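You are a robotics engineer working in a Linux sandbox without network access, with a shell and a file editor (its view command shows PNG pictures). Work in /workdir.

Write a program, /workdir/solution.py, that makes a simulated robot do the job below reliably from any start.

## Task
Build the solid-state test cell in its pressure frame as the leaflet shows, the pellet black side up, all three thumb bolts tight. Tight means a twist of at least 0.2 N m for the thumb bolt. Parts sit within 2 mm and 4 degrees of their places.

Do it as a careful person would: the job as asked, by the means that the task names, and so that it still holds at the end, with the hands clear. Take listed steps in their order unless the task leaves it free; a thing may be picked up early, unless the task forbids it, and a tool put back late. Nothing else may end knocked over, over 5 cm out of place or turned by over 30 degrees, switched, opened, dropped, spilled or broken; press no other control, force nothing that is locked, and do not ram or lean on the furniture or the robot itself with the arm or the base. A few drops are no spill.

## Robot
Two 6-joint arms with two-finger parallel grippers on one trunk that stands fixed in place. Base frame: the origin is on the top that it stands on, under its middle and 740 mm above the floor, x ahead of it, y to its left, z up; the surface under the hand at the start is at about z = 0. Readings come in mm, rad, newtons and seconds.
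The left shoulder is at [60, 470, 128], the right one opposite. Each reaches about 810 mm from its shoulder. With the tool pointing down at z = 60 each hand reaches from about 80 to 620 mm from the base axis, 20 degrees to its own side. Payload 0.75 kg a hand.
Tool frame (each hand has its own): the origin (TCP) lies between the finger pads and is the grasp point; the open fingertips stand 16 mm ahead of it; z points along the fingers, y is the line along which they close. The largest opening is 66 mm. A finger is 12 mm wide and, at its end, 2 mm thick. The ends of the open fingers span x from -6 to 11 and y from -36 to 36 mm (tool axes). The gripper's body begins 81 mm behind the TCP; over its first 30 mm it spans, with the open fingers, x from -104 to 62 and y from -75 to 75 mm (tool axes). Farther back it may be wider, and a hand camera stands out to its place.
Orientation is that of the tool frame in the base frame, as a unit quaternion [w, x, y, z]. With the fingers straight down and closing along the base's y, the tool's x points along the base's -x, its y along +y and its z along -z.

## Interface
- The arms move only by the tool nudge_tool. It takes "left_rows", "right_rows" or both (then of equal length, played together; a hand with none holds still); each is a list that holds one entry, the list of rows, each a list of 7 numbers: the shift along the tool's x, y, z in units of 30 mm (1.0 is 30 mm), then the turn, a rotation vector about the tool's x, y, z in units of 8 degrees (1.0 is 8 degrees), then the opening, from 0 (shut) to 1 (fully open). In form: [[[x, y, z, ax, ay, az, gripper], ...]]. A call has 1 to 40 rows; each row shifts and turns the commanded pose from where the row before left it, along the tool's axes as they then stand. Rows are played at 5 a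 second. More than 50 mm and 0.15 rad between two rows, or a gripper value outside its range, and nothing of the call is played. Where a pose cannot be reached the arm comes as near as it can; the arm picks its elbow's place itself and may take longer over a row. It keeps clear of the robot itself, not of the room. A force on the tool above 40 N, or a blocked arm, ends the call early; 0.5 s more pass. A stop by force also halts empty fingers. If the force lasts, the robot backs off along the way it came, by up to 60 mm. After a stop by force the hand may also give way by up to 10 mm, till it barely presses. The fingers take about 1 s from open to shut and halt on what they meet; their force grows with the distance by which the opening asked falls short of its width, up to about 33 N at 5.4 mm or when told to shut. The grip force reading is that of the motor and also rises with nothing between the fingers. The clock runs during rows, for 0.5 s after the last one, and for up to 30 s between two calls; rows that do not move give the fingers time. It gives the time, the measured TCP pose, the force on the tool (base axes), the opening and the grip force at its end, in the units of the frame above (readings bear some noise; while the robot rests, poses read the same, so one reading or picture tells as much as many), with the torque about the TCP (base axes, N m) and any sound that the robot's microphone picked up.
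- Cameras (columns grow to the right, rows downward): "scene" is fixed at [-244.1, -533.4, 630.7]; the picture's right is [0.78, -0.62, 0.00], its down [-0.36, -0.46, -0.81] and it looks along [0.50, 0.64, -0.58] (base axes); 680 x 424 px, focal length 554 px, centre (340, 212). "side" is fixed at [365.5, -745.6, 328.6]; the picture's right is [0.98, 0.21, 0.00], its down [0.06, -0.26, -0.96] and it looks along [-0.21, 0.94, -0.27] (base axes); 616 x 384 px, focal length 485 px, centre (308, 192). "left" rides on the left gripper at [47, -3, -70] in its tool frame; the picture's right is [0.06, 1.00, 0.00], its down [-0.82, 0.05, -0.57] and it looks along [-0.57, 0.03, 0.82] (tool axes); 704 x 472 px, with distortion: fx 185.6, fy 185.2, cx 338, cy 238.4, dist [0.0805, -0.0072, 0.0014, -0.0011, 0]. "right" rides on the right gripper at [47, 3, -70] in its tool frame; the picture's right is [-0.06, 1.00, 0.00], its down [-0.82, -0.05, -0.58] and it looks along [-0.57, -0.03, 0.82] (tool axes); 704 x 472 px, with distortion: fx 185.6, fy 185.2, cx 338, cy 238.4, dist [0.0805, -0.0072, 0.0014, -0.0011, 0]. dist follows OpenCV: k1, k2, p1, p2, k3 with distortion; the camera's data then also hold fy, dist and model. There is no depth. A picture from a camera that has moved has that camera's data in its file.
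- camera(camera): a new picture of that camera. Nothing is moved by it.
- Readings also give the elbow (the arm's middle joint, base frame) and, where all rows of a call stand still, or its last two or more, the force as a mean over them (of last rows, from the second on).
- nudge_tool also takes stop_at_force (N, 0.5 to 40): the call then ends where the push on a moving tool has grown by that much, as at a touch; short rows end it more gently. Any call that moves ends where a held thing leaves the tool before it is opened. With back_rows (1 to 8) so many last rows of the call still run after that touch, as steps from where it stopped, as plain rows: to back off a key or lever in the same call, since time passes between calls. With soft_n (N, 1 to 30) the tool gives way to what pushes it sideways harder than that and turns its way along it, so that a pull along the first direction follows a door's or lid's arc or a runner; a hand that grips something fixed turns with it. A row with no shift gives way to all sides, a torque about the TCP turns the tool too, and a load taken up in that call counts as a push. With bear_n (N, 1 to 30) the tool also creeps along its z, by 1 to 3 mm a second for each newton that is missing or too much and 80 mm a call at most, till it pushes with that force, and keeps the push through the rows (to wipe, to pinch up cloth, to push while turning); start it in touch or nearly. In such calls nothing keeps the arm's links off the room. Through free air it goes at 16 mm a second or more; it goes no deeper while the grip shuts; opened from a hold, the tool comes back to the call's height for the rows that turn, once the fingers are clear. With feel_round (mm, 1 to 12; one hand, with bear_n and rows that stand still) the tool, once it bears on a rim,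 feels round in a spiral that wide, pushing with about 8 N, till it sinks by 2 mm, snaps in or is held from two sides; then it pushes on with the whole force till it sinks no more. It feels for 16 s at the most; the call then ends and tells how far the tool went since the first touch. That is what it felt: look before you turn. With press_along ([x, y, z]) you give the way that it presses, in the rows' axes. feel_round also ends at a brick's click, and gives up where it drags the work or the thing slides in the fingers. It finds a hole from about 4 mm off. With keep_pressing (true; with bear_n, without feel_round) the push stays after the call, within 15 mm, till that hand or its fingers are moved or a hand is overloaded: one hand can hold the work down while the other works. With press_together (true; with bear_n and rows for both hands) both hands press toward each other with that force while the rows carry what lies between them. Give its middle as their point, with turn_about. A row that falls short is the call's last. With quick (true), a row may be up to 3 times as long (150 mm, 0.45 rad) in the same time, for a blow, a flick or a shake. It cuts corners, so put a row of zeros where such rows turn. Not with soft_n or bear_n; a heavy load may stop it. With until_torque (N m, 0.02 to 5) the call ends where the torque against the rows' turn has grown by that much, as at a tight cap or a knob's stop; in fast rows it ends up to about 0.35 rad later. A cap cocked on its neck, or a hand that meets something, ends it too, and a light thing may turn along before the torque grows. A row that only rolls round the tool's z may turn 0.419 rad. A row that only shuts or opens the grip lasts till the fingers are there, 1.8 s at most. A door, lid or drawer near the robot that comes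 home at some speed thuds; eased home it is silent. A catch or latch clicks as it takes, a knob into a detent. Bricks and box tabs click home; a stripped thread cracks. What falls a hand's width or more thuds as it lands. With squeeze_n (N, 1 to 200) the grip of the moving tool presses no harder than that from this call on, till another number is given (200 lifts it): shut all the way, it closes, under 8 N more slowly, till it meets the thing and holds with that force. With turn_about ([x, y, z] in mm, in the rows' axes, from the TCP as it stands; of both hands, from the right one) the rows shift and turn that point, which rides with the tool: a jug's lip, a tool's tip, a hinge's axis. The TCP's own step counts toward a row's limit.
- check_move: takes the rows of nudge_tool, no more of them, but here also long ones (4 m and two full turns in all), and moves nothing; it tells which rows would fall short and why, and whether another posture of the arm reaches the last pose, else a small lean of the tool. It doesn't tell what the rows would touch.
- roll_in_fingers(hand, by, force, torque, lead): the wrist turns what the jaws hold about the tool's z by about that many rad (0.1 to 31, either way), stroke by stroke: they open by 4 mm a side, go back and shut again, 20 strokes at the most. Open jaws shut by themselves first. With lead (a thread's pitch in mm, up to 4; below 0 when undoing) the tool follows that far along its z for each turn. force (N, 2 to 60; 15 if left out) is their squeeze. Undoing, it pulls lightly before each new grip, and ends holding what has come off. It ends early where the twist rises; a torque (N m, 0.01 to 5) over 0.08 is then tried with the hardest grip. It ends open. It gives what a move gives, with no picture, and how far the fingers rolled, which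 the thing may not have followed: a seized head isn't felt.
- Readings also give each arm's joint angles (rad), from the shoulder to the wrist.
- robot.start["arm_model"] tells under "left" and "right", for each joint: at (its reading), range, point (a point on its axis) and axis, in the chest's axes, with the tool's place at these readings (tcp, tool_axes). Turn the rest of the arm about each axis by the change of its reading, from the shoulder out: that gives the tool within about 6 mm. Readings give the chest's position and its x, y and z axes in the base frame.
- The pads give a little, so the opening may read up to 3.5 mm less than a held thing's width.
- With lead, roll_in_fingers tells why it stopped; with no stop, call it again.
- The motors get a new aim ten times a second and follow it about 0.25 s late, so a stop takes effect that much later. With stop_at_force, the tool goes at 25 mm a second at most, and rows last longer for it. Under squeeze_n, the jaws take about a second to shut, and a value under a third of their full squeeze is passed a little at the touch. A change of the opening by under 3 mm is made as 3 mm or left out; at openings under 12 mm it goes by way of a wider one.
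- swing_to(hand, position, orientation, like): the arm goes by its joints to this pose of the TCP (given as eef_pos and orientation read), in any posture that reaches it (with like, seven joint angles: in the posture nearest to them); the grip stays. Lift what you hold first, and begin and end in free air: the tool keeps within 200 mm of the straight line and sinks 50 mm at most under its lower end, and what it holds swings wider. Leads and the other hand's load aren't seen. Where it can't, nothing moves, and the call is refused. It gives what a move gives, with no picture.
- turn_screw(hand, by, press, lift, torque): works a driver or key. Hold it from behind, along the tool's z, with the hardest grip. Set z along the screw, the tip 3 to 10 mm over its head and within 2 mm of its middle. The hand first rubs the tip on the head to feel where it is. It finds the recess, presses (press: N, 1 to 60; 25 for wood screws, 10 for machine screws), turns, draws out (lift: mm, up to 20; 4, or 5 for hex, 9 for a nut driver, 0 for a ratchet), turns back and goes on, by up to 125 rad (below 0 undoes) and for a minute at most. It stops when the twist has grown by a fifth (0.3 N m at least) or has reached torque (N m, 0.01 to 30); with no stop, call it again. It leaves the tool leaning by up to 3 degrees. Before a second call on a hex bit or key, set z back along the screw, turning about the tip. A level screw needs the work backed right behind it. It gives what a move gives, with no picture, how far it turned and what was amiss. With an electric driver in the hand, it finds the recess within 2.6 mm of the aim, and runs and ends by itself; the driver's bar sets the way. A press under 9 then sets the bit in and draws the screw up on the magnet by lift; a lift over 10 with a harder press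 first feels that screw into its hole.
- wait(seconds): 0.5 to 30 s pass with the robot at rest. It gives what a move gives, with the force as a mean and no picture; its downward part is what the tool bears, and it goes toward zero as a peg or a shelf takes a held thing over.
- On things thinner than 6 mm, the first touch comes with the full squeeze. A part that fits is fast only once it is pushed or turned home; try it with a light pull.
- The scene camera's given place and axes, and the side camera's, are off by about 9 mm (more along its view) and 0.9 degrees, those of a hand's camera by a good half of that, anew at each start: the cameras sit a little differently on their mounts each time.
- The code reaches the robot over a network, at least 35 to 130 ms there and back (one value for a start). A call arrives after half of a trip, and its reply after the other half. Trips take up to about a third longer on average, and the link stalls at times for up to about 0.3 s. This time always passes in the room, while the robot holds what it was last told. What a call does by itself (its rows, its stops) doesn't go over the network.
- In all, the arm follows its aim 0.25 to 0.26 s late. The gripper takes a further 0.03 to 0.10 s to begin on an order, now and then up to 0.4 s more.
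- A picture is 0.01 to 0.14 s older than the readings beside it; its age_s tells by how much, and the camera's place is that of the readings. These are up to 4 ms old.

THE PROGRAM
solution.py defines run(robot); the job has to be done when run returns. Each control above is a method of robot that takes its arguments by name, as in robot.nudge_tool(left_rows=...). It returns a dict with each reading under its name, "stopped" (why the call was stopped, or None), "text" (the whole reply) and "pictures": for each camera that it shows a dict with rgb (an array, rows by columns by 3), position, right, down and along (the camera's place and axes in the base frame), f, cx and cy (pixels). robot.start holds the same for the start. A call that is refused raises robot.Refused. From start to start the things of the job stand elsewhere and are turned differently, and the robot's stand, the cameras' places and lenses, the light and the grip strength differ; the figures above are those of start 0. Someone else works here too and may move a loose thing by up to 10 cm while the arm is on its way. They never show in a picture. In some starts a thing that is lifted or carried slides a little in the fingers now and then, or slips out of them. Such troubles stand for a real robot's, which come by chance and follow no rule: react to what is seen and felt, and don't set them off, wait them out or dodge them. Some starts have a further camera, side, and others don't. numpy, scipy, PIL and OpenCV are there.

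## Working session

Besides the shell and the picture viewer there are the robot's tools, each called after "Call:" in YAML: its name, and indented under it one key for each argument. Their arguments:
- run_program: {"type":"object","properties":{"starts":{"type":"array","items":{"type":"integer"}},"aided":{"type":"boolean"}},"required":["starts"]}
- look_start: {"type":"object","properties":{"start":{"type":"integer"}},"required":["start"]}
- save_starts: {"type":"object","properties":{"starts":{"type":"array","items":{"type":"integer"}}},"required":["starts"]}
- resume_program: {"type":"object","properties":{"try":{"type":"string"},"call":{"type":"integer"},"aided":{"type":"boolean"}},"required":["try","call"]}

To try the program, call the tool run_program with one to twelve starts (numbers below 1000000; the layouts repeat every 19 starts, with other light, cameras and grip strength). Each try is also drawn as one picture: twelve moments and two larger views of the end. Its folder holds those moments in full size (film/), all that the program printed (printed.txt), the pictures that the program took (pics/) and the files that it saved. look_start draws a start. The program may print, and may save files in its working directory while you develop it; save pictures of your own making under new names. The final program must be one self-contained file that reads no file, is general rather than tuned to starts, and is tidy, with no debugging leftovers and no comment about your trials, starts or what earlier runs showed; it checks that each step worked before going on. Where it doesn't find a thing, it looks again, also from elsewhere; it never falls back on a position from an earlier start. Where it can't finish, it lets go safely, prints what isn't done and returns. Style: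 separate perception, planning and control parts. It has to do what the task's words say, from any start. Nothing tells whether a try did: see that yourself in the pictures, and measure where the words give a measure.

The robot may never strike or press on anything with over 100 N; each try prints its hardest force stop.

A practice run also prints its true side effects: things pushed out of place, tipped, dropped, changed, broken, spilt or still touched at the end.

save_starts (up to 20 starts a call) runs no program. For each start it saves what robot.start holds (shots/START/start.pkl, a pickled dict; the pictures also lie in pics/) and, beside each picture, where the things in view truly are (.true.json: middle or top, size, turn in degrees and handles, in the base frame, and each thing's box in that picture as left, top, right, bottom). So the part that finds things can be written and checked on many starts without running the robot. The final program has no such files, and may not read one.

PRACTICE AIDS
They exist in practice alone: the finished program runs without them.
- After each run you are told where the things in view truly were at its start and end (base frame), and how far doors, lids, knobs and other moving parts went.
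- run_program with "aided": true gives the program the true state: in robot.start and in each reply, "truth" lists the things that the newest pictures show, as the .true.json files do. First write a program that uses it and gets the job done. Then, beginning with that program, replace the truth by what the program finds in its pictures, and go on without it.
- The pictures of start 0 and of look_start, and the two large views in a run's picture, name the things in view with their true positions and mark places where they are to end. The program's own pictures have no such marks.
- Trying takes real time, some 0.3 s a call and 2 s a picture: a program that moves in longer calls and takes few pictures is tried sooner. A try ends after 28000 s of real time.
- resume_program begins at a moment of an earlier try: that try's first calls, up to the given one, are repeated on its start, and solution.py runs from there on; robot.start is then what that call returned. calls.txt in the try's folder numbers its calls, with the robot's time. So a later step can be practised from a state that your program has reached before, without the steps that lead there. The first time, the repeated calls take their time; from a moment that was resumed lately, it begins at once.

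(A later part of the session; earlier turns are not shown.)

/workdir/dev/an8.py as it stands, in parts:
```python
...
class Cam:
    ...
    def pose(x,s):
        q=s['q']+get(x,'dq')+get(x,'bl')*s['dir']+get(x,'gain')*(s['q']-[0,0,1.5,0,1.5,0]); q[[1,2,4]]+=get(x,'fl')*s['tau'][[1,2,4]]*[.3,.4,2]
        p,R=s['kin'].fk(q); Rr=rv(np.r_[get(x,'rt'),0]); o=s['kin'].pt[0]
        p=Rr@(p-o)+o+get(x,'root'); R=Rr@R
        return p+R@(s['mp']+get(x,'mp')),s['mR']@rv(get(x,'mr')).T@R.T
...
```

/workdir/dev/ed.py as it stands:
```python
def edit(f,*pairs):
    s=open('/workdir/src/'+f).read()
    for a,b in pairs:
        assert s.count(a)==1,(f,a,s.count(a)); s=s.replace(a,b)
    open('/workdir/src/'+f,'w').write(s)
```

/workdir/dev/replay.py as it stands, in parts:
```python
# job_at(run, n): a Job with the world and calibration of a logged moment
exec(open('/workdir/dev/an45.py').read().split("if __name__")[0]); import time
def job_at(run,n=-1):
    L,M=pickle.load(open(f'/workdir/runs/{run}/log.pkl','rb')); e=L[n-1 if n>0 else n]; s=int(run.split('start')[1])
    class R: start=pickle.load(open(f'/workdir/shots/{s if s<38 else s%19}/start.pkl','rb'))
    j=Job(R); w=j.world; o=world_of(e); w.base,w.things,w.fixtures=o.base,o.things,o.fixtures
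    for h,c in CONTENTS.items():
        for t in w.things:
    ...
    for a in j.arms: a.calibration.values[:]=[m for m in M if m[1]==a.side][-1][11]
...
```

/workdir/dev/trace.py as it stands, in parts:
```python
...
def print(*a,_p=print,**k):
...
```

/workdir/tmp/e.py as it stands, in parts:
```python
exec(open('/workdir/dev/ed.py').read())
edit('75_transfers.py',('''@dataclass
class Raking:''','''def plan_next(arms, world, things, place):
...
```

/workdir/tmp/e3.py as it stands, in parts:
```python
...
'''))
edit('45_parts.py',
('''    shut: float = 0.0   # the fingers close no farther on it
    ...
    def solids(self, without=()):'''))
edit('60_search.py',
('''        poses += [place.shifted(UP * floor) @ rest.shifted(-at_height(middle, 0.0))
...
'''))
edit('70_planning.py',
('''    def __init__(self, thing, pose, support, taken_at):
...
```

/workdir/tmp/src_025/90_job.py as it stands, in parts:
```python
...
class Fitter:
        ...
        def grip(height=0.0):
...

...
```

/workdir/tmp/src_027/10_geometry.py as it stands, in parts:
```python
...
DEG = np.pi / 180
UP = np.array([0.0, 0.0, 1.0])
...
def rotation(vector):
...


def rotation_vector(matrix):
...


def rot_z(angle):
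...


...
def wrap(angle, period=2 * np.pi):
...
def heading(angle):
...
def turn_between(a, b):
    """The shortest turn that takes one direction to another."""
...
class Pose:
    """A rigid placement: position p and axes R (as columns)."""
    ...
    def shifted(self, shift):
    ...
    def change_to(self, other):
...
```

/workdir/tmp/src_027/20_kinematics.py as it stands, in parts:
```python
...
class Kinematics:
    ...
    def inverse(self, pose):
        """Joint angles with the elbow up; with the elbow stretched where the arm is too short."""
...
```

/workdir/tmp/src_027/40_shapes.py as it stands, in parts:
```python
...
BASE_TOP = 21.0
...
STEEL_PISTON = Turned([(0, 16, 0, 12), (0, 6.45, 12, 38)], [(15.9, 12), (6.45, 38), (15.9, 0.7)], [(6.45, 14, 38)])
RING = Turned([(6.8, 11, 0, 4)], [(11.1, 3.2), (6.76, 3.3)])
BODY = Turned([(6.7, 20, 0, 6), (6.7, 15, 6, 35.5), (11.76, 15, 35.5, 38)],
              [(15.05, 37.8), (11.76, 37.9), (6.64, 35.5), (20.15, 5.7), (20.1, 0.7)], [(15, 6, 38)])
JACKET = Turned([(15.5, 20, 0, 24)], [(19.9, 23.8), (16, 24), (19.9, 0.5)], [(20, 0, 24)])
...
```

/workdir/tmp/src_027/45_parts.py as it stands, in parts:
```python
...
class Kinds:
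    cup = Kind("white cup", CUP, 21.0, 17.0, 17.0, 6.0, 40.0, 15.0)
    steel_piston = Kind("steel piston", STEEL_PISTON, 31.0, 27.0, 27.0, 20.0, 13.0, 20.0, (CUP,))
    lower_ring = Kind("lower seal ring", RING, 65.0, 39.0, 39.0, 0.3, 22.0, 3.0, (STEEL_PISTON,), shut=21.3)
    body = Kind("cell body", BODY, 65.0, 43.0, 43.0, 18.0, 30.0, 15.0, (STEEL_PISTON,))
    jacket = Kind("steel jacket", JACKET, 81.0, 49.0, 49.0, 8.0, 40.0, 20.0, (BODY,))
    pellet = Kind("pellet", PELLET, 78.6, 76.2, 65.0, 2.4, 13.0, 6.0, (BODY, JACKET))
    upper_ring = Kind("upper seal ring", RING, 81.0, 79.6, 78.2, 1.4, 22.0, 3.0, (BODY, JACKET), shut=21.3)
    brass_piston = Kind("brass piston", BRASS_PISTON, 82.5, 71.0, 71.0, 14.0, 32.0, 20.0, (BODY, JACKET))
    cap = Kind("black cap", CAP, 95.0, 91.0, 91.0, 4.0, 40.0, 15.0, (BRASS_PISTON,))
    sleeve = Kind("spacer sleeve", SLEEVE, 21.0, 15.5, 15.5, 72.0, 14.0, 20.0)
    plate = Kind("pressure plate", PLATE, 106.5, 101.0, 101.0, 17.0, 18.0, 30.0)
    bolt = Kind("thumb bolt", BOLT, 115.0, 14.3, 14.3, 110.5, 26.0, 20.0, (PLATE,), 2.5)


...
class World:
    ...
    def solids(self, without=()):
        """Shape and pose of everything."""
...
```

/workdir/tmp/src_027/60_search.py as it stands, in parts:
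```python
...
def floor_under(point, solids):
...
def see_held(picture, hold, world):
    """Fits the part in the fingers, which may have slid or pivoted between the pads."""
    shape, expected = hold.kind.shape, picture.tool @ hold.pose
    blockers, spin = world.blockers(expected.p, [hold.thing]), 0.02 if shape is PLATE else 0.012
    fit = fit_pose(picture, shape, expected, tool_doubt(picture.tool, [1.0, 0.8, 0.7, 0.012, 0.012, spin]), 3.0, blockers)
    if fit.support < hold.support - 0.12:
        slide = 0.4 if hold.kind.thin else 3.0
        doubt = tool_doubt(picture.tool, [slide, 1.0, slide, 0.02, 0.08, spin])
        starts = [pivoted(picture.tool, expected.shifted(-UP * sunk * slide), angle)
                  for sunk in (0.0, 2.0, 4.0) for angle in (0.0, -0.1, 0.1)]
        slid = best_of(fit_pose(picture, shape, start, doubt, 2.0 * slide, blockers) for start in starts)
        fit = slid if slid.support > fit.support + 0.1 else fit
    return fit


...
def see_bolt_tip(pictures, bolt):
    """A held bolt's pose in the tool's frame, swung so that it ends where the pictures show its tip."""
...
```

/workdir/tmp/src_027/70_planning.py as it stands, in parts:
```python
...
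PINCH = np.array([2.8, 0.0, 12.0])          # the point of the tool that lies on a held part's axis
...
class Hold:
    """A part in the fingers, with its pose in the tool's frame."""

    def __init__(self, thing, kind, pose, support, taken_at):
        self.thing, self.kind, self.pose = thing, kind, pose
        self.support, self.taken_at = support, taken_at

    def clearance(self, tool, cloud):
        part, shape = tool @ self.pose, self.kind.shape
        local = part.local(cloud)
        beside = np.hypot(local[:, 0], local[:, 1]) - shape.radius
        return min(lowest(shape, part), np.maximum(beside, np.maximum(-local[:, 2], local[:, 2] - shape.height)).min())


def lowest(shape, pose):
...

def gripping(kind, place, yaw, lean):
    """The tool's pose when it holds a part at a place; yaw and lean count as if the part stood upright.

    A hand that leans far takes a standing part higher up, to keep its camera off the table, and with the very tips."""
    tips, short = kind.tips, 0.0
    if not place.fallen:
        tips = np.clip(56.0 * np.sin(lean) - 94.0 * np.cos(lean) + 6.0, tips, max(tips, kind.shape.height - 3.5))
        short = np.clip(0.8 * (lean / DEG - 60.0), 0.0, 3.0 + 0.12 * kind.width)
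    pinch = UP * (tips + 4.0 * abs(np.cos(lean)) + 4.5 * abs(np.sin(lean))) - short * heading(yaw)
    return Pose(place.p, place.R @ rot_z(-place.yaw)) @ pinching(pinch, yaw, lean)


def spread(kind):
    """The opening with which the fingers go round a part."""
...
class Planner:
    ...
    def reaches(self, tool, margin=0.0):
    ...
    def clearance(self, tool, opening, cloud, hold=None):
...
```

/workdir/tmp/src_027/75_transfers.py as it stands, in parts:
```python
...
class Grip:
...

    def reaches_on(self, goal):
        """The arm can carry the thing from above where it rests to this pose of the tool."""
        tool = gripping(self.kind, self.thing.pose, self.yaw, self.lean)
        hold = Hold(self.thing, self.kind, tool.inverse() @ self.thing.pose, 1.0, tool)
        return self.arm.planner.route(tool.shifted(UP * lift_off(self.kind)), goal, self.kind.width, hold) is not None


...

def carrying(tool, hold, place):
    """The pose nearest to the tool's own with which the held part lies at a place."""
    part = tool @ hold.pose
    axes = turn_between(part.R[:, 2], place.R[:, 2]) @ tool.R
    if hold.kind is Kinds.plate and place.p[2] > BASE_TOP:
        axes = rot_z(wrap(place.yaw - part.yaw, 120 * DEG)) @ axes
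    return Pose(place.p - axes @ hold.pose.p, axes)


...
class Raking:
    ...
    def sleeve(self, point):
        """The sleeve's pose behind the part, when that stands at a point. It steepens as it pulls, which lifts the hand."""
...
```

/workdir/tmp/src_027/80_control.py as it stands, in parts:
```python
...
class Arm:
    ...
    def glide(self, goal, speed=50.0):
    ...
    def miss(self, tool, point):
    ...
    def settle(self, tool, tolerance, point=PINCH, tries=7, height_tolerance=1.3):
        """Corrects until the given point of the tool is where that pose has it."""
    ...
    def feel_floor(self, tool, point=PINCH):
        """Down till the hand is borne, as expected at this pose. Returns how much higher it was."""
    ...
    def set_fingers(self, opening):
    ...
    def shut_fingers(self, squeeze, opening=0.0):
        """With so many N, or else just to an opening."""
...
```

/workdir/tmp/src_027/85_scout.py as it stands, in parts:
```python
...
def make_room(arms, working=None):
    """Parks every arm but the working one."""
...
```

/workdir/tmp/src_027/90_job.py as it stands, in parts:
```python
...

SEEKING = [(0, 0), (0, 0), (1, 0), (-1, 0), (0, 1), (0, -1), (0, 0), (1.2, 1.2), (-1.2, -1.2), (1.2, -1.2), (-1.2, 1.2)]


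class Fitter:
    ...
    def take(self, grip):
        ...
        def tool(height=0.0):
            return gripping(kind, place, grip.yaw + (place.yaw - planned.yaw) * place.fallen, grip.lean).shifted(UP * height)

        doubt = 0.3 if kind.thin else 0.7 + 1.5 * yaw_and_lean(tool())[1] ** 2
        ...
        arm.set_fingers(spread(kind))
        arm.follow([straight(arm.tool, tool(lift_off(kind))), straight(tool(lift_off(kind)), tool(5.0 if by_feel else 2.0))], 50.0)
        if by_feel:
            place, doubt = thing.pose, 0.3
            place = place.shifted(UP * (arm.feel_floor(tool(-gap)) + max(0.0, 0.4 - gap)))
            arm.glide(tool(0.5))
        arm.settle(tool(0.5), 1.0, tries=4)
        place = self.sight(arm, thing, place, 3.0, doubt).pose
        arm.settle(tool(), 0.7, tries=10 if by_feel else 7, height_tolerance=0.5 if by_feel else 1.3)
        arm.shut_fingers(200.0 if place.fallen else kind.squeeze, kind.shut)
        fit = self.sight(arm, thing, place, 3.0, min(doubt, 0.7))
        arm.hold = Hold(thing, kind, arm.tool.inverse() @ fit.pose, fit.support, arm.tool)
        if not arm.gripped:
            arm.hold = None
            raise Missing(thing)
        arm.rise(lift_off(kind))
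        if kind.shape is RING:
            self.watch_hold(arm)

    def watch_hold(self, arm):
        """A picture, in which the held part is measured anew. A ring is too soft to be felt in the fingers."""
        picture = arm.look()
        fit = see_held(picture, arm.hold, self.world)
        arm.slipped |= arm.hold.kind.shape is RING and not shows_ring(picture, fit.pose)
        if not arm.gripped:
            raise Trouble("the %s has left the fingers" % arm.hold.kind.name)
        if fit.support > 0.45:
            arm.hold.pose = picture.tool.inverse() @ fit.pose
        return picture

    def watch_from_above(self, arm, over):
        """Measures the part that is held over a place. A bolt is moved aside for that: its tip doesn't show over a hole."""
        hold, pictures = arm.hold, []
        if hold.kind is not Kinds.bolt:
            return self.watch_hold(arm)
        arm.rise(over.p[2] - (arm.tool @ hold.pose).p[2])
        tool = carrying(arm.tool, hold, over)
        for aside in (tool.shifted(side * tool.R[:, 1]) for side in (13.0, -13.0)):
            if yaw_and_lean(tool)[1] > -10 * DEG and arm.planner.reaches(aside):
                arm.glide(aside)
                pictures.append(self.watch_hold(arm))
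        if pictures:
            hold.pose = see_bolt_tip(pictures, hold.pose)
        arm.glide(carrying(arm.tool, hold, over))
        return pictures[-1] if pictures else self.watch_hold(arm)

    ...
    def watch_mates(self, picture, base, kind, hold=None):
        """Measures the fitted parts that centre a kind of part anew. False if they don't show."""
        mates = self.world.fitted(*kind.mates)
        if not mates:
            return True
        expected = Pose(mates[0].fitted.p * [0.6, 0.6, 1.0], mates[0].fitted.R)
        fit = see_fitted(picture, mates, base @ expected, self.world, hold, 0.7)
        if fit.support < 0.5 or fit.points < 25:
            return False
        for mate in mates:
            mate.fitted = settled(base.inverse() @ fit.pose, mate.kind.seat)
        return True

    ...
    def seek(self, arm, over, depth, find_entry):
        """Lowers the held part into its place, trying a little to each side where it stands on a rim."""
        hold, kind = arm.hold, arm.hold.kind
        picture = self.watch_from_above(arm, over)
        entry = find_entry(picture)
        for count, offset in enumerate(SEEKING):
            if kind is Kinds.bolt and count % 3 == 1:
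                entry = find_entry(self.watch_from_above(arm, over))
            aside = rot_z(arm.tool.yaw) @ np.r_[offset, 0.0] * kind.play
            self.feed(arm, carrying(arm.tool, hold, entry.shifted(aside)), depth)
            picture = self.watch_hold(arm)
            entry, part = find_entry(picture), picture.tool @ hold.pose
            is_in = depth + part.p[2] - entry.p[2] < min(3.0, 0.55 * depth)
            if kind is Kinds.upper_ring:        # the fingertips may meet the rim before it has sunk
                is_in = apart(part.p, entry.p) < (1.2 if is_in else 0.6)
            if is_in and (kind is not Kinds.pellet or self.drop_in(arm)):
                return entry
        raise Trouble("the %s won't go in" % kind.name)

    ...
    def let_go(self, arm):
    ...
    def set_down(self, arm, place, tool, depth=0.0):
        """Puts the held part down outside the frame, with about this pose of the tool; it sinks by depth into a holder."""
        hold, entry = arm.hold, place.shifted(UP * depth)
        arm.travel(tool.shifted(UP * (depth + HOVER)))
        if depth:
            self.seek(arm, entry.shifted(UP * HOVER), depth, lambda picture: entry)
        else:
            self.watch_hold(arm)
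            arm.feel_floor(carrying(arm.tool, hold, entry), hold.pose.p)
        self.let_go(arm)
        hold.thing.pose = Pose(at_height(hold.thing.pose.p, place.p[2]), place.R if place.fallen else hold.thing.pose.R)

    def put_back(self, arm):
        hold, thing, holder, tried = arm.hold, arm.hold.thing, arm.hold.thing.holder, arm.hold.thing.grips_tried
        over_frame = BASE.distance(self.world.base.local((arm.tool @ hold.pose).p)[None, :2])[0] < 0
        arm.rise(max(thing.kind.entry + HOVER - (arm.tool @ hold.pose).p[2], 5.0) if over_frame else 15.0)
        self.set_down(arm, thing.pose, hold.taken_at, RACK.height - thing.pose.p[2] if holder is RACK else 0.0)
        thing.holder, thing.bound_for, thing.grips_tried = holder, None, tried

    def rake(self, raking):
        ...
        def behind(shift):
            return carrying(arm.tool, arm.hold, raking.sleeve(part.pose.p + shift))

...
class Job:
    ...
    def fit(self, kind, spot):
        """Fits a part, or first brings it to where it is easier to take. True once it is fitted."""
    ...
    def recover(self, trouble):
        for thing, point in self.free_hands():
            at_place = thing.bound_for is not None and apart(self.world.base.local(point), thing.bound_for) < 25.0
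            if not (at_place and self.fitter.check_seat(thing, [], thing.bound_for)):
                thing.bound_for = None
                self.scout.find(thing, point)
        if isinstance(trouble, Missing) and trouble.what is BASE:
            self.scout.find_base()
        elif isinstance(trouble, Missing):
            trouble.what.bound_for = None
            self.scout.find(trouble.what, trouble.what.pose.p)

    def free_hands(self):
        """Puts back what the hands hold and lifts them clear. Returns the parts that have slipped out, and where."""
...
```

View /workdir/tmp/z.png

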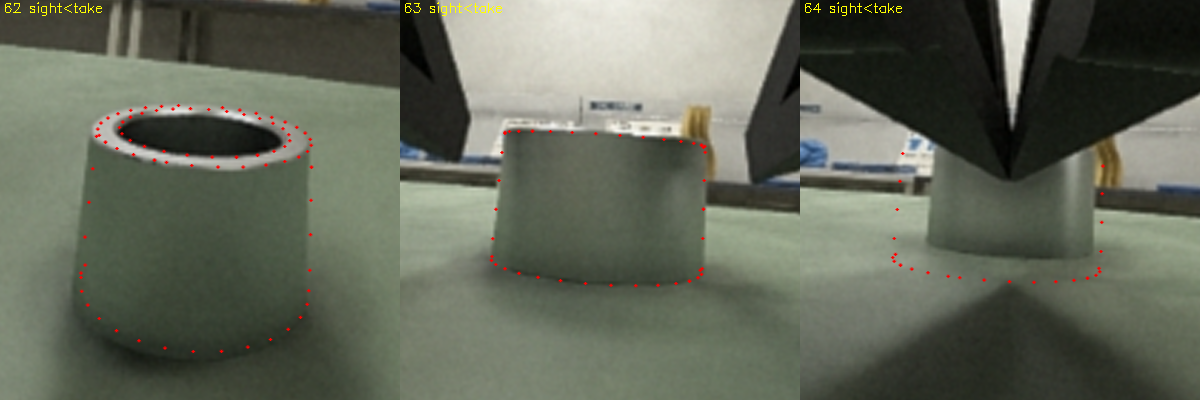

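```bash
cd /workdir; cat dev/ed.py; cat > tmp/e1.py <<'E'
exec(open('/workdir/dev/ed.py').read())
edit('45_parts',
 ('''39.0, 39.0, 0.3, 22.0, 3.0, (STEEL_PISTON,), shut=21.3)''','''39.0, 39.0, -0.3, 22.0, 3.0, (STEEL_PISTON,), shut=20.9)'''),
 ('''79.6, 78.2, 1.4, 22.0, 3.0, (BODY, JACKET), shut=21.3)''','''79.6, 78.2, 1.4, 22.0, 3.0, (BODY, JACKET), shut=20.9)'''))
edit('70_planning',
 ('''    """A part in the fingers, with its pose in the tool's frame."""

    def __init__(self, thing, kind, pose, support, taken_at):
        self.thing, self.kind, self.pose = thing, kind, pose
        self.support, self.taken_at = support, taken_at
''','''    """A part in the fingers, with its pose in the tool's frame, and its anchor: that pose when it last clearly moved."""

    def __init__(self, thing, kind, pose, support, taken_at):
        self.thing, self.kind, self.pose, self.anchor = thing, kind, pose, pose
        self.support, self.taken_at, self.returns = support, taken_at, 0

    def update(self, pose):
        change, self.pose = self.anchor.change_to(pose), pose
        if np.linalg.norm(change[:3]) > 1.2 or np.linalg.norm(change[3:]) > 1.5 * DEG:
            self.anchor = pose
'''),
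 ('''def gripping(kind, place, yaw, lean):
    """The tool's pose when it holds a part at a place; yaw and lean count as if the part stood upright.

    A hand that leans far takes a standing part higher up, to keep its camera off the table, and with the very tips."""
    tips, short = kind.tips, 0.0
    if not place.fallen:
        tips = np.clip(56.0 * np.sin(lean) - 94.0 * np.cos(lean) + 6.0, tips, max(tips, kind.shape.height - 3.5))
        short = np.clip(0.8 * (lean / DEG - 60.0), 0.0, 3.0 + 0.12 * kind.width)
    pinch = UP * (tips + 4.0 * abs(np.cos(lean)) + 4.5 * abs(np.sin(lean))) - short * heading(yaw)
''','''def shortfall(kind, lean):
    """A hand that leans far may take a standing part with the very tips, this far short of its axis."""
    return np.clip(0.8 * (lean / DEG - 60.0), 0.0, 3.0 + 0.12 * kind.width)


def gripping(kind, place, yaw, lean):
    """The tool's pose when it holds a part at a place; yaw and lean count as if the part stood upright.

    A hand that leans far takes a standing part higher up, to keep its camera off the table."""
    tips, short, corner = kind.tips, 0.0, 0.0 if kind.shape is RING else 4.5
    if not place.fallen:
        tips = np.clip(56.0 * np.sin(lean) - 94.0 * np.cos(lean) + 6.0, tips, max(tips, kind.shape.height - 3.5))
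        short = shortfall(kind, lean)
    pinch = UP * (tips + 4.0 * abs(np.cos(lean)) + corner * abs(np.sin(lean))) - short * heading(yaw)
'''))
edit('75_transfers',
 ('''    def reaches_on(self, goal):
''','''    def tool(self, place, turned):
        """Fingers that lean far go as deep round a standing part as there is room, so that it can't squirt out."""
        planner, tool = self.arm.planner, gripping(self.kind, place, self.yaw + turned * place.fallen, self.lean)
        if place.fallen or self.lean < 52 * DEG:
            return tool
        cloud = planner.world.cloud([self.thing])
        deeper = (tool.shifted(depth * heading(self.yaw)) for depth in np.arange(1.0, shortfall(self.kind, self.lean) + 3.0))
        return [tool, *takewhile(lambda pose: planner.reaches(pose) and planner.clearance(pose, spread(self.kind), cloud) > 2.0,
                                 deeper)][-1]

    def reaches_on(self, goal):
'''),
 ('''def carrying(tool, hold, place):
    """The pose nearest to the tool's own with which the held part lies at a place."""
    part = tool @ hold.pose
    axes = turn_between(part.R[:, 2], place.R[:, 2]) @ tool.R
    if hold.kind is Kinds.plate and place.p[2] > BASE_TOP:
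        axes = rot_z(wrap(place.yaw - part.yaw, 120 * DEG)) @ axes
    return Pose(place.p - axes @ hold.pose.p, axes)
''','''def carrying(arm, place):
    """The pose nearest to the tool's own with which the held part lies at a place, set straight as far as the arm reaches."""
    tool, hold, part = arm.tool, arm.hold, arm.tool @ arm.hold.pose
    turn = turn_between(part.R[:, 2], place.R[:, 2])
    if hold.kind is Kinds.plate and place.p[2] > BASE_TOP:
        turn = rot_z(wrap(place.yaw - part.yaw, 120 * DEG)) @ turn
    turns = (rotation(share * rotation_vector(turn)) @ tool.R for share in (1.0, 0.7, 0.4, 0.0))
    poses = [Pose(place.p - axes @ hold.pose.p, axes) for axes in turns]
    return next((pose for pose in poses if arm.planner.reaches(pose, -0.05)), poses[0])
'''))
edit('60_search',
 ('''    shape, expected = hold.kind.shape, picture.tool @ hold.pose
''','''    shape, expected = hold.kind.shape, picture.tool @ hold.anchor
'''))
edit('90_job',
 ('''SEEKING = [(0, 0), (0, 0), (1, 0), (-1, 0), (0, 1), (0, -1), (0, 0), (1.2, 1.2), (-1.2, -1.2), (1.2, -1.2), (-1.2, 1.2)]
''','''SEEKING = [(0, 0), (0, 0), (1, 0), (-1, 0), (0, 1), (0, -1), (0, 0), (1.2, 1.2), (-1.2, -1.2), (1.2, -1.2), (-1.2, 1.2),
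           (2.4, 0), (-2.4, 0), (0, 2.4), (0, -2.4)]
'''),
 ('''            return gripping(kind, place, grip.yaw + (place.yaw - planned.yaw) * place.fallen, grip.lean).shifted(UP * height)
''','''            return grip.tool(place, place.yaw - planned.yaw).shifted(UP * height)
'''),
 ('''        arm.settle(tool(), 0.7, tries=10 if by_feel else 7, height_tolerance=0.5 if by_feel else 1.3)
        arm.shut_fingers(200.0 if place.fallen else kind.squeeze, kind.shut)
''','''        for tries_left in range(3 * kind.thin, -1, -1):        # the arm wanders a little while the fingers shut
            arm.settle(tool(), 0.7, tries=10 if by_feel else 7, height_tolerance=0.5 if by_feel else 1.3)
            arm.shut_fingers(200.0 if place.fallen else kind.squeeze, kind.shut)
            if not tries_left or abs(arm.miss(tool(), PINCH)[2]) < 1.0:
                break
            arm.set_fingers(spread(kind))
'''),
 ('''            arm.hold.pose = picture.tool.inverse() @ fit.pose
''','''            arm.hold.update(picture.tool.inverse() @ fit.pose)
'''),
 ('''        tool = carrying(arm.tool, hold, over)
''','''        tool = carrying(arm, over)
'''),
 ('''            hold.pose = see_bolt_tip(pictures, hold.pose)
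        arm.glide(carrying(arm.tool, hold, over))
''','''            hold.pose = hold.anchor = see_bolt_tip(pictures, hold.pose)
        arm.glide(carrying(arm, over))
'''),
 ('''fit.support < 0.5 or fit.points < 25:''','''fit.support < 0.5 or fit.points < 45:'''),
 ('''carrying(arm.tool, hold, entry.shifted(aside))''','''carrying(arm, entry.shifted(aside))'''),
 ('''carrying(arm.tool, hold, entry), hold.pose.p)''','''carrying(arm, entry), hold.pose.p)'''),
 ('''carrying(arm.tool, arm.hold, raking.sleeve(''','''carrying(arm, raking.sleeve('''),
 ('''    def put_back(self, arm):
        hold, thing, holder, tried = arm.hold, arm.hold.thing, arm.hold.thing.holder, arm.hold.thing.grips_tried
''','''    def put_down(self, arm):
        """Sets the held part down on whatever lies under it."""
        hold, part = arm.hold, arm.tool @ arm.hold.pose
        height = lowest(hold.kind.shape, part) - floor_under(part.p, self.world.solids([hold.thing]))
        arm.feel_floor(arm.tool.shifted(-UP * max(height, 0.0)), hold.pose.p)
        self.let_go(arm)

    def put_back(self, arm):
        """Takes the held part back to where it came from, or sets it down after that has failed twice."""
        hold, thing, holder, tried = arm.hold, arm.hold.thing, arm.hold.thing.holder, arm.hold.thing.grips_tried
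        hold.returns += 1
        if hold.returns > 2:
            return self.put_down(arm)
'''),
 ('''        try:
            self.free_hands()
            make_room(self.arms)
        except Trouble as further:
            print("trouble:", further)
''','''        for _ in range(4):
            try:
                self.free_hands()
                make_room(self.arms)
                break
            except Trouble as further:
                print("trouble:", further)
'''))
E
python3 tmp/e1.py; grep -n "carrying(" src/*; grep -h -E "DROP|found|truth|can't be found|FAILED" runs/026_*/notes.txt | cut -c1-170 | head -5; for f in runs/026_*; do echo $f; grep -E "DROP|found |truth|FAILED" $f/notes.txt | cut -c1-150; done
```

```text
def edit(f,*pairs):
    s=open('/workdir/src/'+f).read()
    for a,b in pairs:
        assert s.count(a)==1,(f,a,s.count(a)); s=s.replace(a,b)
    open('/workdir/src/'+f,'w').write(s)
src/75_transfers.py:53:def carrying(tool, hold, place):
src/90_job.py:77:        tool = carrying(arm.tool, hold, over)
src/90_job.py:84:        arm.glide(carrying(arm.tool, hold, over))
src/90_job.py:137:            self.feed(arm, carrying(arm.tool, hold, entry.shifted(aside)), depth)
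src/90_job.py:211:            arm.feel_floor(carrying(arm.tool, hold, entry), hold.pose.p)
src/90_job.py:228:            return carrying(arm.tool, arm.hold, raking.sleeve(part.pose.p + shift))
 226 DROP [253.95, 38.45, 61.33]
 247 found spacer sleeve [255.74, -47.19, 34.0] tilt 90.0 yaw 91.69 middle [254.4, -1.71, 34.0] near [255.26, 39.87, 138.42]
 247    truth spacer sleeve [253.0, 0.0, 36.0] [14.0, 13.0, 91.0] -126.0
 247    truth spacer sleeve [255.0, -77.0, 54.0] [14.0, 13.0, 91.0] -87.0
 247    truth spacer sleeve [258.0, -129.0, 54.0] [14.0, 13.0, 91.0] -87.0
runs/026_start0
 226 DROP [253.95, 38.45, 61.33]
 247 found spacer sleeve [255.74, -47.19, 34.0] tilt 90.0 yaw 91.69 middle [254.4, -1.71, 34.0] near [255.26, 39.87, 138.42]
 247    truth spacer sleeve [253.0, 0.0, 36.0] [14.0, 13.0, 91.0] -126.0
 247    truth spacer sleeve [255.0, -77.0, 54.0] [14.0, 13.0, 91.0] -87.0
 247    truth spacer sleeve [258.0, -129.0, 54.0] [14.0, 13.0, 91.0] -87.0
 469 found spacer sleeve [297.74, 75.42, 28.0] tilt 90.0 yaw 90.67 middle [297.21, 120.92, 28.0] near [254.39, -50.64, 34.0]
 469    truth spacer sleeve [252.0, 4.0, 34.0] [14.0, 13.0, 91.0] -114.0
 549 found spacer sleeve [263.08, -57.38, 27.0] tilt 0.0 yaw 0.0 middle [263.08, -57.38, 72.5] near [298.71, 76.23, 28.0]
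 549    truth spacer sleeve [252.0, 4.0, 34.0] [14.0, 13.0, 91.0] -114.0
 549    truth spacer sleeve [255.0, -77.0, 54.0] [14.0, 13.0, 91.0] -87.0
 549    truth spacer sleeve [258.0, -129.0, 54.0] [14.0, 13.0, 91.0] -87.0
 590 found brass piston [317.6, 594.6, 24.0] tilt 180.0 yaw -110.76 middle [317.6, 594.6, 12.0] near [318.05, 544.75, 53.45]
 590    truth brass piston [319.0, 594.0, 12.0] [32.0, 32.0, 24.0] 143.0
runs/026_start1
 210 DROP [257.97, -288.1, 151.61]
 226 found spacer sleeve [258.49, -288.37, 0.0] tilt 0.0 yaw -0.0 middle [258.49, -288.37, 45.5] near [259.19, -287.19, 227.39]
 226    truth spacer sleeve [177.0, -284.0, 54.0] [14.0, 13.0, 91.0] -68.0
 226    truth spacer sleeve [197.0, -332.0, 54.0] [14.0, 13.0, 91.0] -68.0
 226    truth spacer sleeve [259.0, -288.0, 46.0] [14.0, 13.0, 91.0] -72.0
 251 DROP [210.03, 107.72, 45.65]
 271 found brass piston [172.16, 140.78, 24.0] tilt 180.0 yaw -84.98 middle [172.16, 140.78, 12.0] near [210.3, 106.1, 63.72]
 271    truth brass piston [174.0, 140.0, 12.0] [32.0, 32.0, 24.0] -106.0
 344 found brass piston [171.55, 140.7, 24.0] tilt 179.99 yaw -84.97 middle [171.55, 140.7, 12.0] near [170.01, 138.7, 24.0]
 344    truth brass piston [174.0, 140.0, 12.0] [32.0, 32.0, 24.0] -106.0
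 419 found brass piston [171.79, 140.7, 24.0] tilt 179.99 yaw -84.95 middle [171.79, 140.69, 12.0] near [169.55, 139.03, 24.0]
 419    truth brass piston [174.0, 140.0, 12.0] [32.0, 32.0, 24.0] -106.0
 474 FAILED the brass piston is not where it was
 505 DROP [262.49, -362.99, 59.2]
 525 found thumb bolt [264.67, -364.65, 3.5] tilt 0.09 yaw -68.01 middle [264.71, -364.73, 63.0] near [262.87, -362.65, 175.29]
 525    truth thumb bolt [242.0, -315.0, 63.0] [26.0, 26.0, 119.0] -68.0
runs/026_start2
 214 DROP [312.58, -211.99, 151.05]
 231 found spacer sleeve [186.02, -215.63, 7.0] tilt 90.0 yaw -26.34 middle [226.8, -235.81, 7.0] near [312.38, -211.39, 228.49]
 231    truth spacer sleeve [273.0, -213.0, 54.0] [14.0, 13.0, 91.0] -78.0
 231    truth spacer sleeve [229.0, -236.0, 23.0] [14.0, 13.0, 91.0] -89.0
 254 DROP [274.68, -85.18, 46.53]
 274 found brass piston [341.95, -56.08, 24.0] tilt 180.0 yaw 51.56 middle [341.95, -56.08, 12.0] near [275.0, -84.55, 64.58]
 274    truth brass piston [340.0, -58.0, 12.0] [32.0, 32.0, 24.0] 89.0
 314 found brass piston [302.64, -115.2, 24.0] tilt 180.0 yaw -119.36 middle [302.64, -115.2, 12.0] near [341.95, -56.08, 24.0]
 314    truth brass piston [300.0, -117.0, 12.0] [32.0, 32.0, 24.0] 89.0
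 381 found brass piston [318.1, -78.24, 16.0] tilt 90.0 yaw -0.34 middle [330.1, -78.31, 16.0] near [330.43, -75.29, 16.0]
 381    truth brass piston [327.0, -80.0, 16.0] [32.0, 32.0, 24.0] 89.0
 446 found brass piston [330.06, -51.44, 0.0] tilt 0.0 yaw 126.32 middle [330.06, -51.44, 12.0] near [329.39, -50.25, 12.0]
 446    truth brass piston [328.0, -54.0, 12.0] [32.0, 32.0, 24.0] -96.0
 446 FAILED a step doesn't come to an end
 495 found thumb bolt [345.9, -306.18, 3.5] tilt 0.2 yaw -78.08 middle [345.99, -306.37, 63.0] near [345.77, -302.9, 150.88]
 495    truth thumb bolt [331.0, -255.0, 63.0] [26.0, 26.0, 119.0] -78.0
 522 DROP [332.81, -252.69, 57.56]
 543 found thumb bolt [333.77, -255.94, 3.5] tilt 0.17 yaw -78.08 middle [333.89, -256.07, 63.0] near [332.92, -253.02, 175.13]
 543    truth thumb bolt [321.0, -202.0, 63.0] [26.0, 26.0, 119.0] -78.0
 543    truth thumb bolt [330.0, -256.0, 63.0] [26.0, 26.0, 119.0] -78.0
runs/026_start23
runs/026_start28
runs/026_start3
 212 DROP [249.21, -77.8, 61.25]
 233 found spacer sleeve [250.17, -77.78, 0.0] tilt 0.0 yaw -0.0 middle [250.17, -77.78, 45.5] near [249.25, -77.42, 137.19]
 233    truth spacer sleeve [247.0, -76.0, 46.0] [14.0, 13.0, 91.0] -154.0
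 259 DROP [529.75, 304.52, 148.23]
 283 found brass piston [465.23, 332.99, 24.0] tilt 180.0 yaw -145.14 middle [465.23, 332.99, 12.0] near [528.75, 303.84, 165.85]
 283    truth brass piston [464.0, 334.0, 12.0] [32.0, 32.0, 24.0] 18.0
 363 found brass piston [393.02, 372.75, 16.0] tilt 90.0 yaw -0.29 middle [405.02, 372.68, 16.0] near [405.84, 375.16, 16.0]
 363    truth brass piston [402.0, 375.0, 16.0] [32.0, 32.0, 24.0] 89.0
 423 found brass piston [305.15, 323.41, 0.0] tilt 0.0 yaw 64.25 middle [305.15, 323.41, 12.0] near [305.47, 325.39, 12.0]
 423    truth brass piston [303.0, 325.0, 12.0] [32.0, 32.0, 24.0] -150.0
 449 DROP [275.47, -255.42, 45.91]
 468 found thumb bolt [275.86, -257.02, 3.5] tilt 0.1 yaw -113.2 middle [275.93, -257.09, 63.0] near [276.76, -254.36, 161.27]
 468    truth thumb bolt [296.0, -204.0, 63.0] [26.0, 26.0, 119.0] -113.0
runs/026_start4
runs/026_start5
 211 DROP [365.22, -196.47, 121.05]
 228 found spacer sleeve [378.93, -205.79, 34.0] tilt 90.0 yaw -67.54 middle [396.31, -247.84, 34.0] near [365.41, -195.99, 197.64]
 228    truth spacer sleeve [353.0, -193.0, 54.0] [14.0, 13.0, 91.0] -70.0
 228    truth spacer sleeve [370.0, -242.0, 54.0] [14.0, 13.0, 91.0] -69.0
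 228    truth spacer sleeve [388.0, -249.0, 37.0] [14.0, 13.0, 91.0] -158.0
 276 found spacer sleeve [397.64, -295.13, 34.0] tilt 90.0 yaw 103.99 middle [386.63, -250.98, 34.0] near [377.86, -205.89, 34.0]
 276    truth spacer sleeve [361.0, -242.0, 54.0] [14.0, 13.0, 91.0] -78.0
 276    truth spacer sleeve [378.0, -252.0, 37.0] [14.0, 13.0, 91.0] -166.0
 301 DROP [375.59, 292.57, 44.57]
 321 found brass piston [476.31, 253.74, 19.1] tilt 51.63 yaw 165.2 middle [467.21, 256.14, 26.54] near [375.56, 291.84, 62.58]
 579 FAILED the brass piston is not where it was
 608 DROP [421.85, -232.17, 44.66]
 628 found thumb bolt [517.76, -279.84, 2.99] tilt 84.76 yaw 158.01 middle [462.82, -257.65, 8.42] near [422.85, -231.95, 161.19]
 628    truth thumb bolt [461.0, -262.0, 25.0] [26.0, 26.0, 119.0] 89.0
runs/026_start7
 210 DROP [369.15, -137.9, 120.63]
 226 found spacer sleeve [370.1, -157.16, 7.0] tilt 90.0 yaw 177.73 middle [324.63, -155.35, 7.0] near [368.1, -137.84, 196.94]
 226    truth spacer sleeve [385.0, -119.0, 54.0] [14.0, 13.0, 91.0] -92.0
 226    truth spacer sleeve [383.0, -171.0, 54.0] [14.0, 13.0, 91.0] -92.0
 226    truth spacer sleeve [321.0, -155.0, 7.0] [14.0, 13.0, 91.0] 87.0
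 301 found spacer sleeve [329.46, -125.86, 0.0] tilt 0.0 yaw 66.05 middle [329.46, -125.86, 45.5] near [330.05, -124.74, 45.5]
 301    truth spacer sleeve [385.0, -119.0, 54.0] [14.0, 13.0, 91.0] -92.0
 301    truth spacer sleeve [383.0, -171.0, 54.0] [14.0, 13.0, 91.0] -92.0
 301    truth spacer sleeve [326.0, -125.0, 46.0] [14.0, 13.0, 91.0] 12.0
 323 DROP [430.32, 320.98, 44.01]
 343 found brass piston [441.65, 317.22, 0.0] tilt 0.0 yaw -0.0 middle [441.65, 317.22, 12.0] near [430.71, 321.43, 62.03]
 343    truth brass piston [435.0, 318.0, 12.0] [32.0, 32.0, 24.0] 166.0
 376 DROP [434.19, -228.82, 59.19]
 482 found thumb bolt [423.04, -492.93, 2.99] tilt 84.76 yaw 88.85 middle [424.23, -433.69, 8.42] near [436.86, -228.66, 176.61]
runs/026_start9Traceback (most recent call last):
  File "/workdir/tmp/e1.py", line 2, in <module>
    edit('45_parts',
    ~~~~^^^^^^^^^^^^
     ('''39.0, 39.0, 0.3, 22.0, 3.0, (STEEL_PISTON,), shut=21.3)''','''39.0, 39.0, -0.3, 22.0, 3.0, (STEEL_PISTON,), shut=20.9)'''),
     ^^^^^^^^^^^^^^^^^^^^^^^^^^^^^^^^^^^^^^^^^^^^^^^^^^^^^^^^^^^^^^^^^^^^^^^^^^^^^^^^^^^^^^^^^^^^^^^^^^^^^^^^^^^^^^^^^^^^^^^^^^^^^^^
     ('''79.6, 78.2, 1.4, 22.0, 3.0, (BODY, JACKET), shut=21.3)''','''79.6, 78.2, 1.4, 22.0, 3.0, (BODY, JACKET), shut=20.9)'''))
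     ^^^^^^^^^^^^^^^^^^^^^^^^^^^^^^^^^^^^^^^^^^^^^^^^^^^^^^^^^^^^^^^^^^^^^^^^^^^^^^^^^^^^^^^^^^^^^^^^^^^^^^^^^^^^^^^^^^^^^^^^^^^^
  File "<string>", line 2, in edit
FileNotFoundError: [Errno 2] No such file or directory: '/workdir/src/45_parts'
```

```bash
cd /workdir; sed -i "s#^def edit(f,\*pairs):#def edit(f,*pairs):\n    f+='' if f.endswith('.py') else '.py'#" dev/ed.py; python3 tmp/e1.py && grep -n "carrying(" src/* | wc -l; cat > tmp/a5.py <<'E'
exec(open('/workdir/dev/replay.py').read())
for run in ['026_start0','026_start1','026_start2','026_start3','026_start5','026_start7','027_start86','027_start88','027_start81','025_start75','023_start41','023_start39','025_start64']:
    L,M=pickle.load(open(f'/workdir/runs/{run}/log.pkl','rb')); out=[]
    for a,e in zip(L,L[1:]):
        if 'look_round' in e['tag'] and 'look_round' not in a['tag']: out.append((e['n'],round(e['t'])))
    print(run,out)
E
python3 tmp/a5.py; grep -n -B3 -A8 "RECOVER" runs/027_start88/notes.txt runs/027_start81/notes.txt | cut -c10-170
```

```text
6
026_start0 [(40, 239), (46, 286), (84, 542), (90, 582)]
026_start1 [(40, 219), (46, 263), (51, 337), (56, 411), (64, 517)]
026_start2 [(40, 223), (46, 266), (50, 306), (57, 373), (64, 438), (70, 487), (76, 535)]
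026_start3 [(40, 225), (46, 274), (53, 356), (60, 415), (66, 461)]
026_start5 [(40, 220), (45, 268), (51, 313), (56, 349), (95, 621)]
026_start7 [(40, 218), (47, 294), (53, 335), (59, 388)]
027_start86 [(84, 583), (122, 837), (160, 1093), (198, 1342)]
027_start88 [(38, 196)]
027_start81 [(128, 908)]
025_start75 [(46, 267), (59, 379), (87, 561), (113, 721), (118, 760), (125, 831), (153, 1029), (163, 1140), (170, 1216)]
023_start41 [(46, 266), (50, 288), (124, 971)]
023_start39 [(54, 388), (63, 440), (70, 492), (93, 718), (98, 754), (103, 784), (108, 814), (113, 844), (118, 875)]
025_start64 [(116, 856), (122, 893)]
start88/notes.txt-12- 178 survey [139.88, 79.06, 0.0] 23.36 [10, 7] [[0.8, -0.39, 0.52, -1.6, 0.51, 2.88], [-0.71, 0.01, -0.32, 1.9, 0.98, -2.51]]
start88/notes.txt-13- 178 TAKE white cup left 58 [-19.65, 104.77, 0.0] 0
start88/notes.txt-14- 188   loose #37 [-24.52, 2.99, 1.9] 0.01 139 [0.58, -0.02, 0.02]
start88/notes.txt:15: 188 RECOVER the white cup is not where it was
start88/notes.txt-16- 196   search 20 14 0.88 [-42.03, 150.57, 0.0]
start88/notes.txt-17- 196   search 20 14 0.0 [84.35, 104.77, 21.0]
start88/notes.txt-18- 196 found white cup [-42.03, 150.57, 0.0] tilt 0.0 yaw -0.0 middle [-42.03, 150.57, 7.0] near [-19.65, 104.77, 0.0]
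start88/notes.txt-19- 196 TAKE white cup left 61 [-42.03, 150.57, 0.0] 0
start88/notes.txt-20- 201   loose #39 [0.32, 0.2, 1.13] 0.88 142 [0.65, 0.11, -0.08]
start88/notes.txt-21- 207   loose #40 [1.9, 1.05, 0.19] 0.67 126 
start88/notes.txt-22- 212   loose #41 [-3.27, -1.45, -0.01] 0.68 100 
start88/notes.txt-23- 215   hold [13.8, 0.12, 23.72] 38.8 13.1

start81/notes.txt-237- 894 SEAT thumb bolt True
start81/notes.txt-238- 894 TAKE thumb bolt right 0 [443.67, -273.49, 3.5] 0
start81/notes.txt-239- 898   loose #127 [-1.35, -0.08, -0.4] 0.39 78 [-0.01, 0.08, -0.08]
start81/notes.txt:240: 898 RECOVER the thumb bolt is not where it was
start81/notes.txt-241- 916   search 85 27.0 0.8 [399.46, -231.65, 0.0]
start81/notes.txt-242- 916   search 13 119 0.23 [517.42, -177.78, 0.0]
start81/notes.txt-243- 916   search 13 119 0.25 [441.77, -275.94, 27.0]
start81/notes.txt-244- 916   fallen 0.0 0.46 [526.75, -163.03, 8.42] 84.76 99.62
start81/notes.txt-245- 916   fallen 27.0 0.34 [372.06, -259.11, 35.42] 84.76 -67.8
start81/notes.txt-246- 916 found thumb bolt [443.56, -273.98, 3.5] tilt 0.0 yaw -69.25 middle [443.56, -273.98, 63.0] near [443.67, -273.49, 3.5]
start81/notes.txt-247- 916 TAKE thumb bolt right 0 [402.31, -175.64, 3.5] 0
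start81/notes.txt-248- 929   loose #131 [0.08, -1.31, -2.16] 0.59 75 [-0.4, 0.07, -0.05]
```

```bash
cd /workdir; ls; wc -l src/*; cat dev/mk.sh
```

```text
__pycache__
dev
notes.txt
pics
runs
shots
solution.py
src
start0
tmp
   114 src/10_geometry.py
    78 src/20_kinematics.py
   166 src/30_picture.py
   225 src/40_shapes.py
   121 src/45_parts.py
    83 src/50_calibration.py
   330 src/60_search.py
   262 src/70_planning.py
   263 src/75_transfers.py
   229 src/80_control.py
   163 src/85_scout.py
   469 src/90_job.py
  2503 total
#!/bin/sh
cd /workdir; cat src/*.py "$@" > solution.py; python3 -m py_compile solution.py
```

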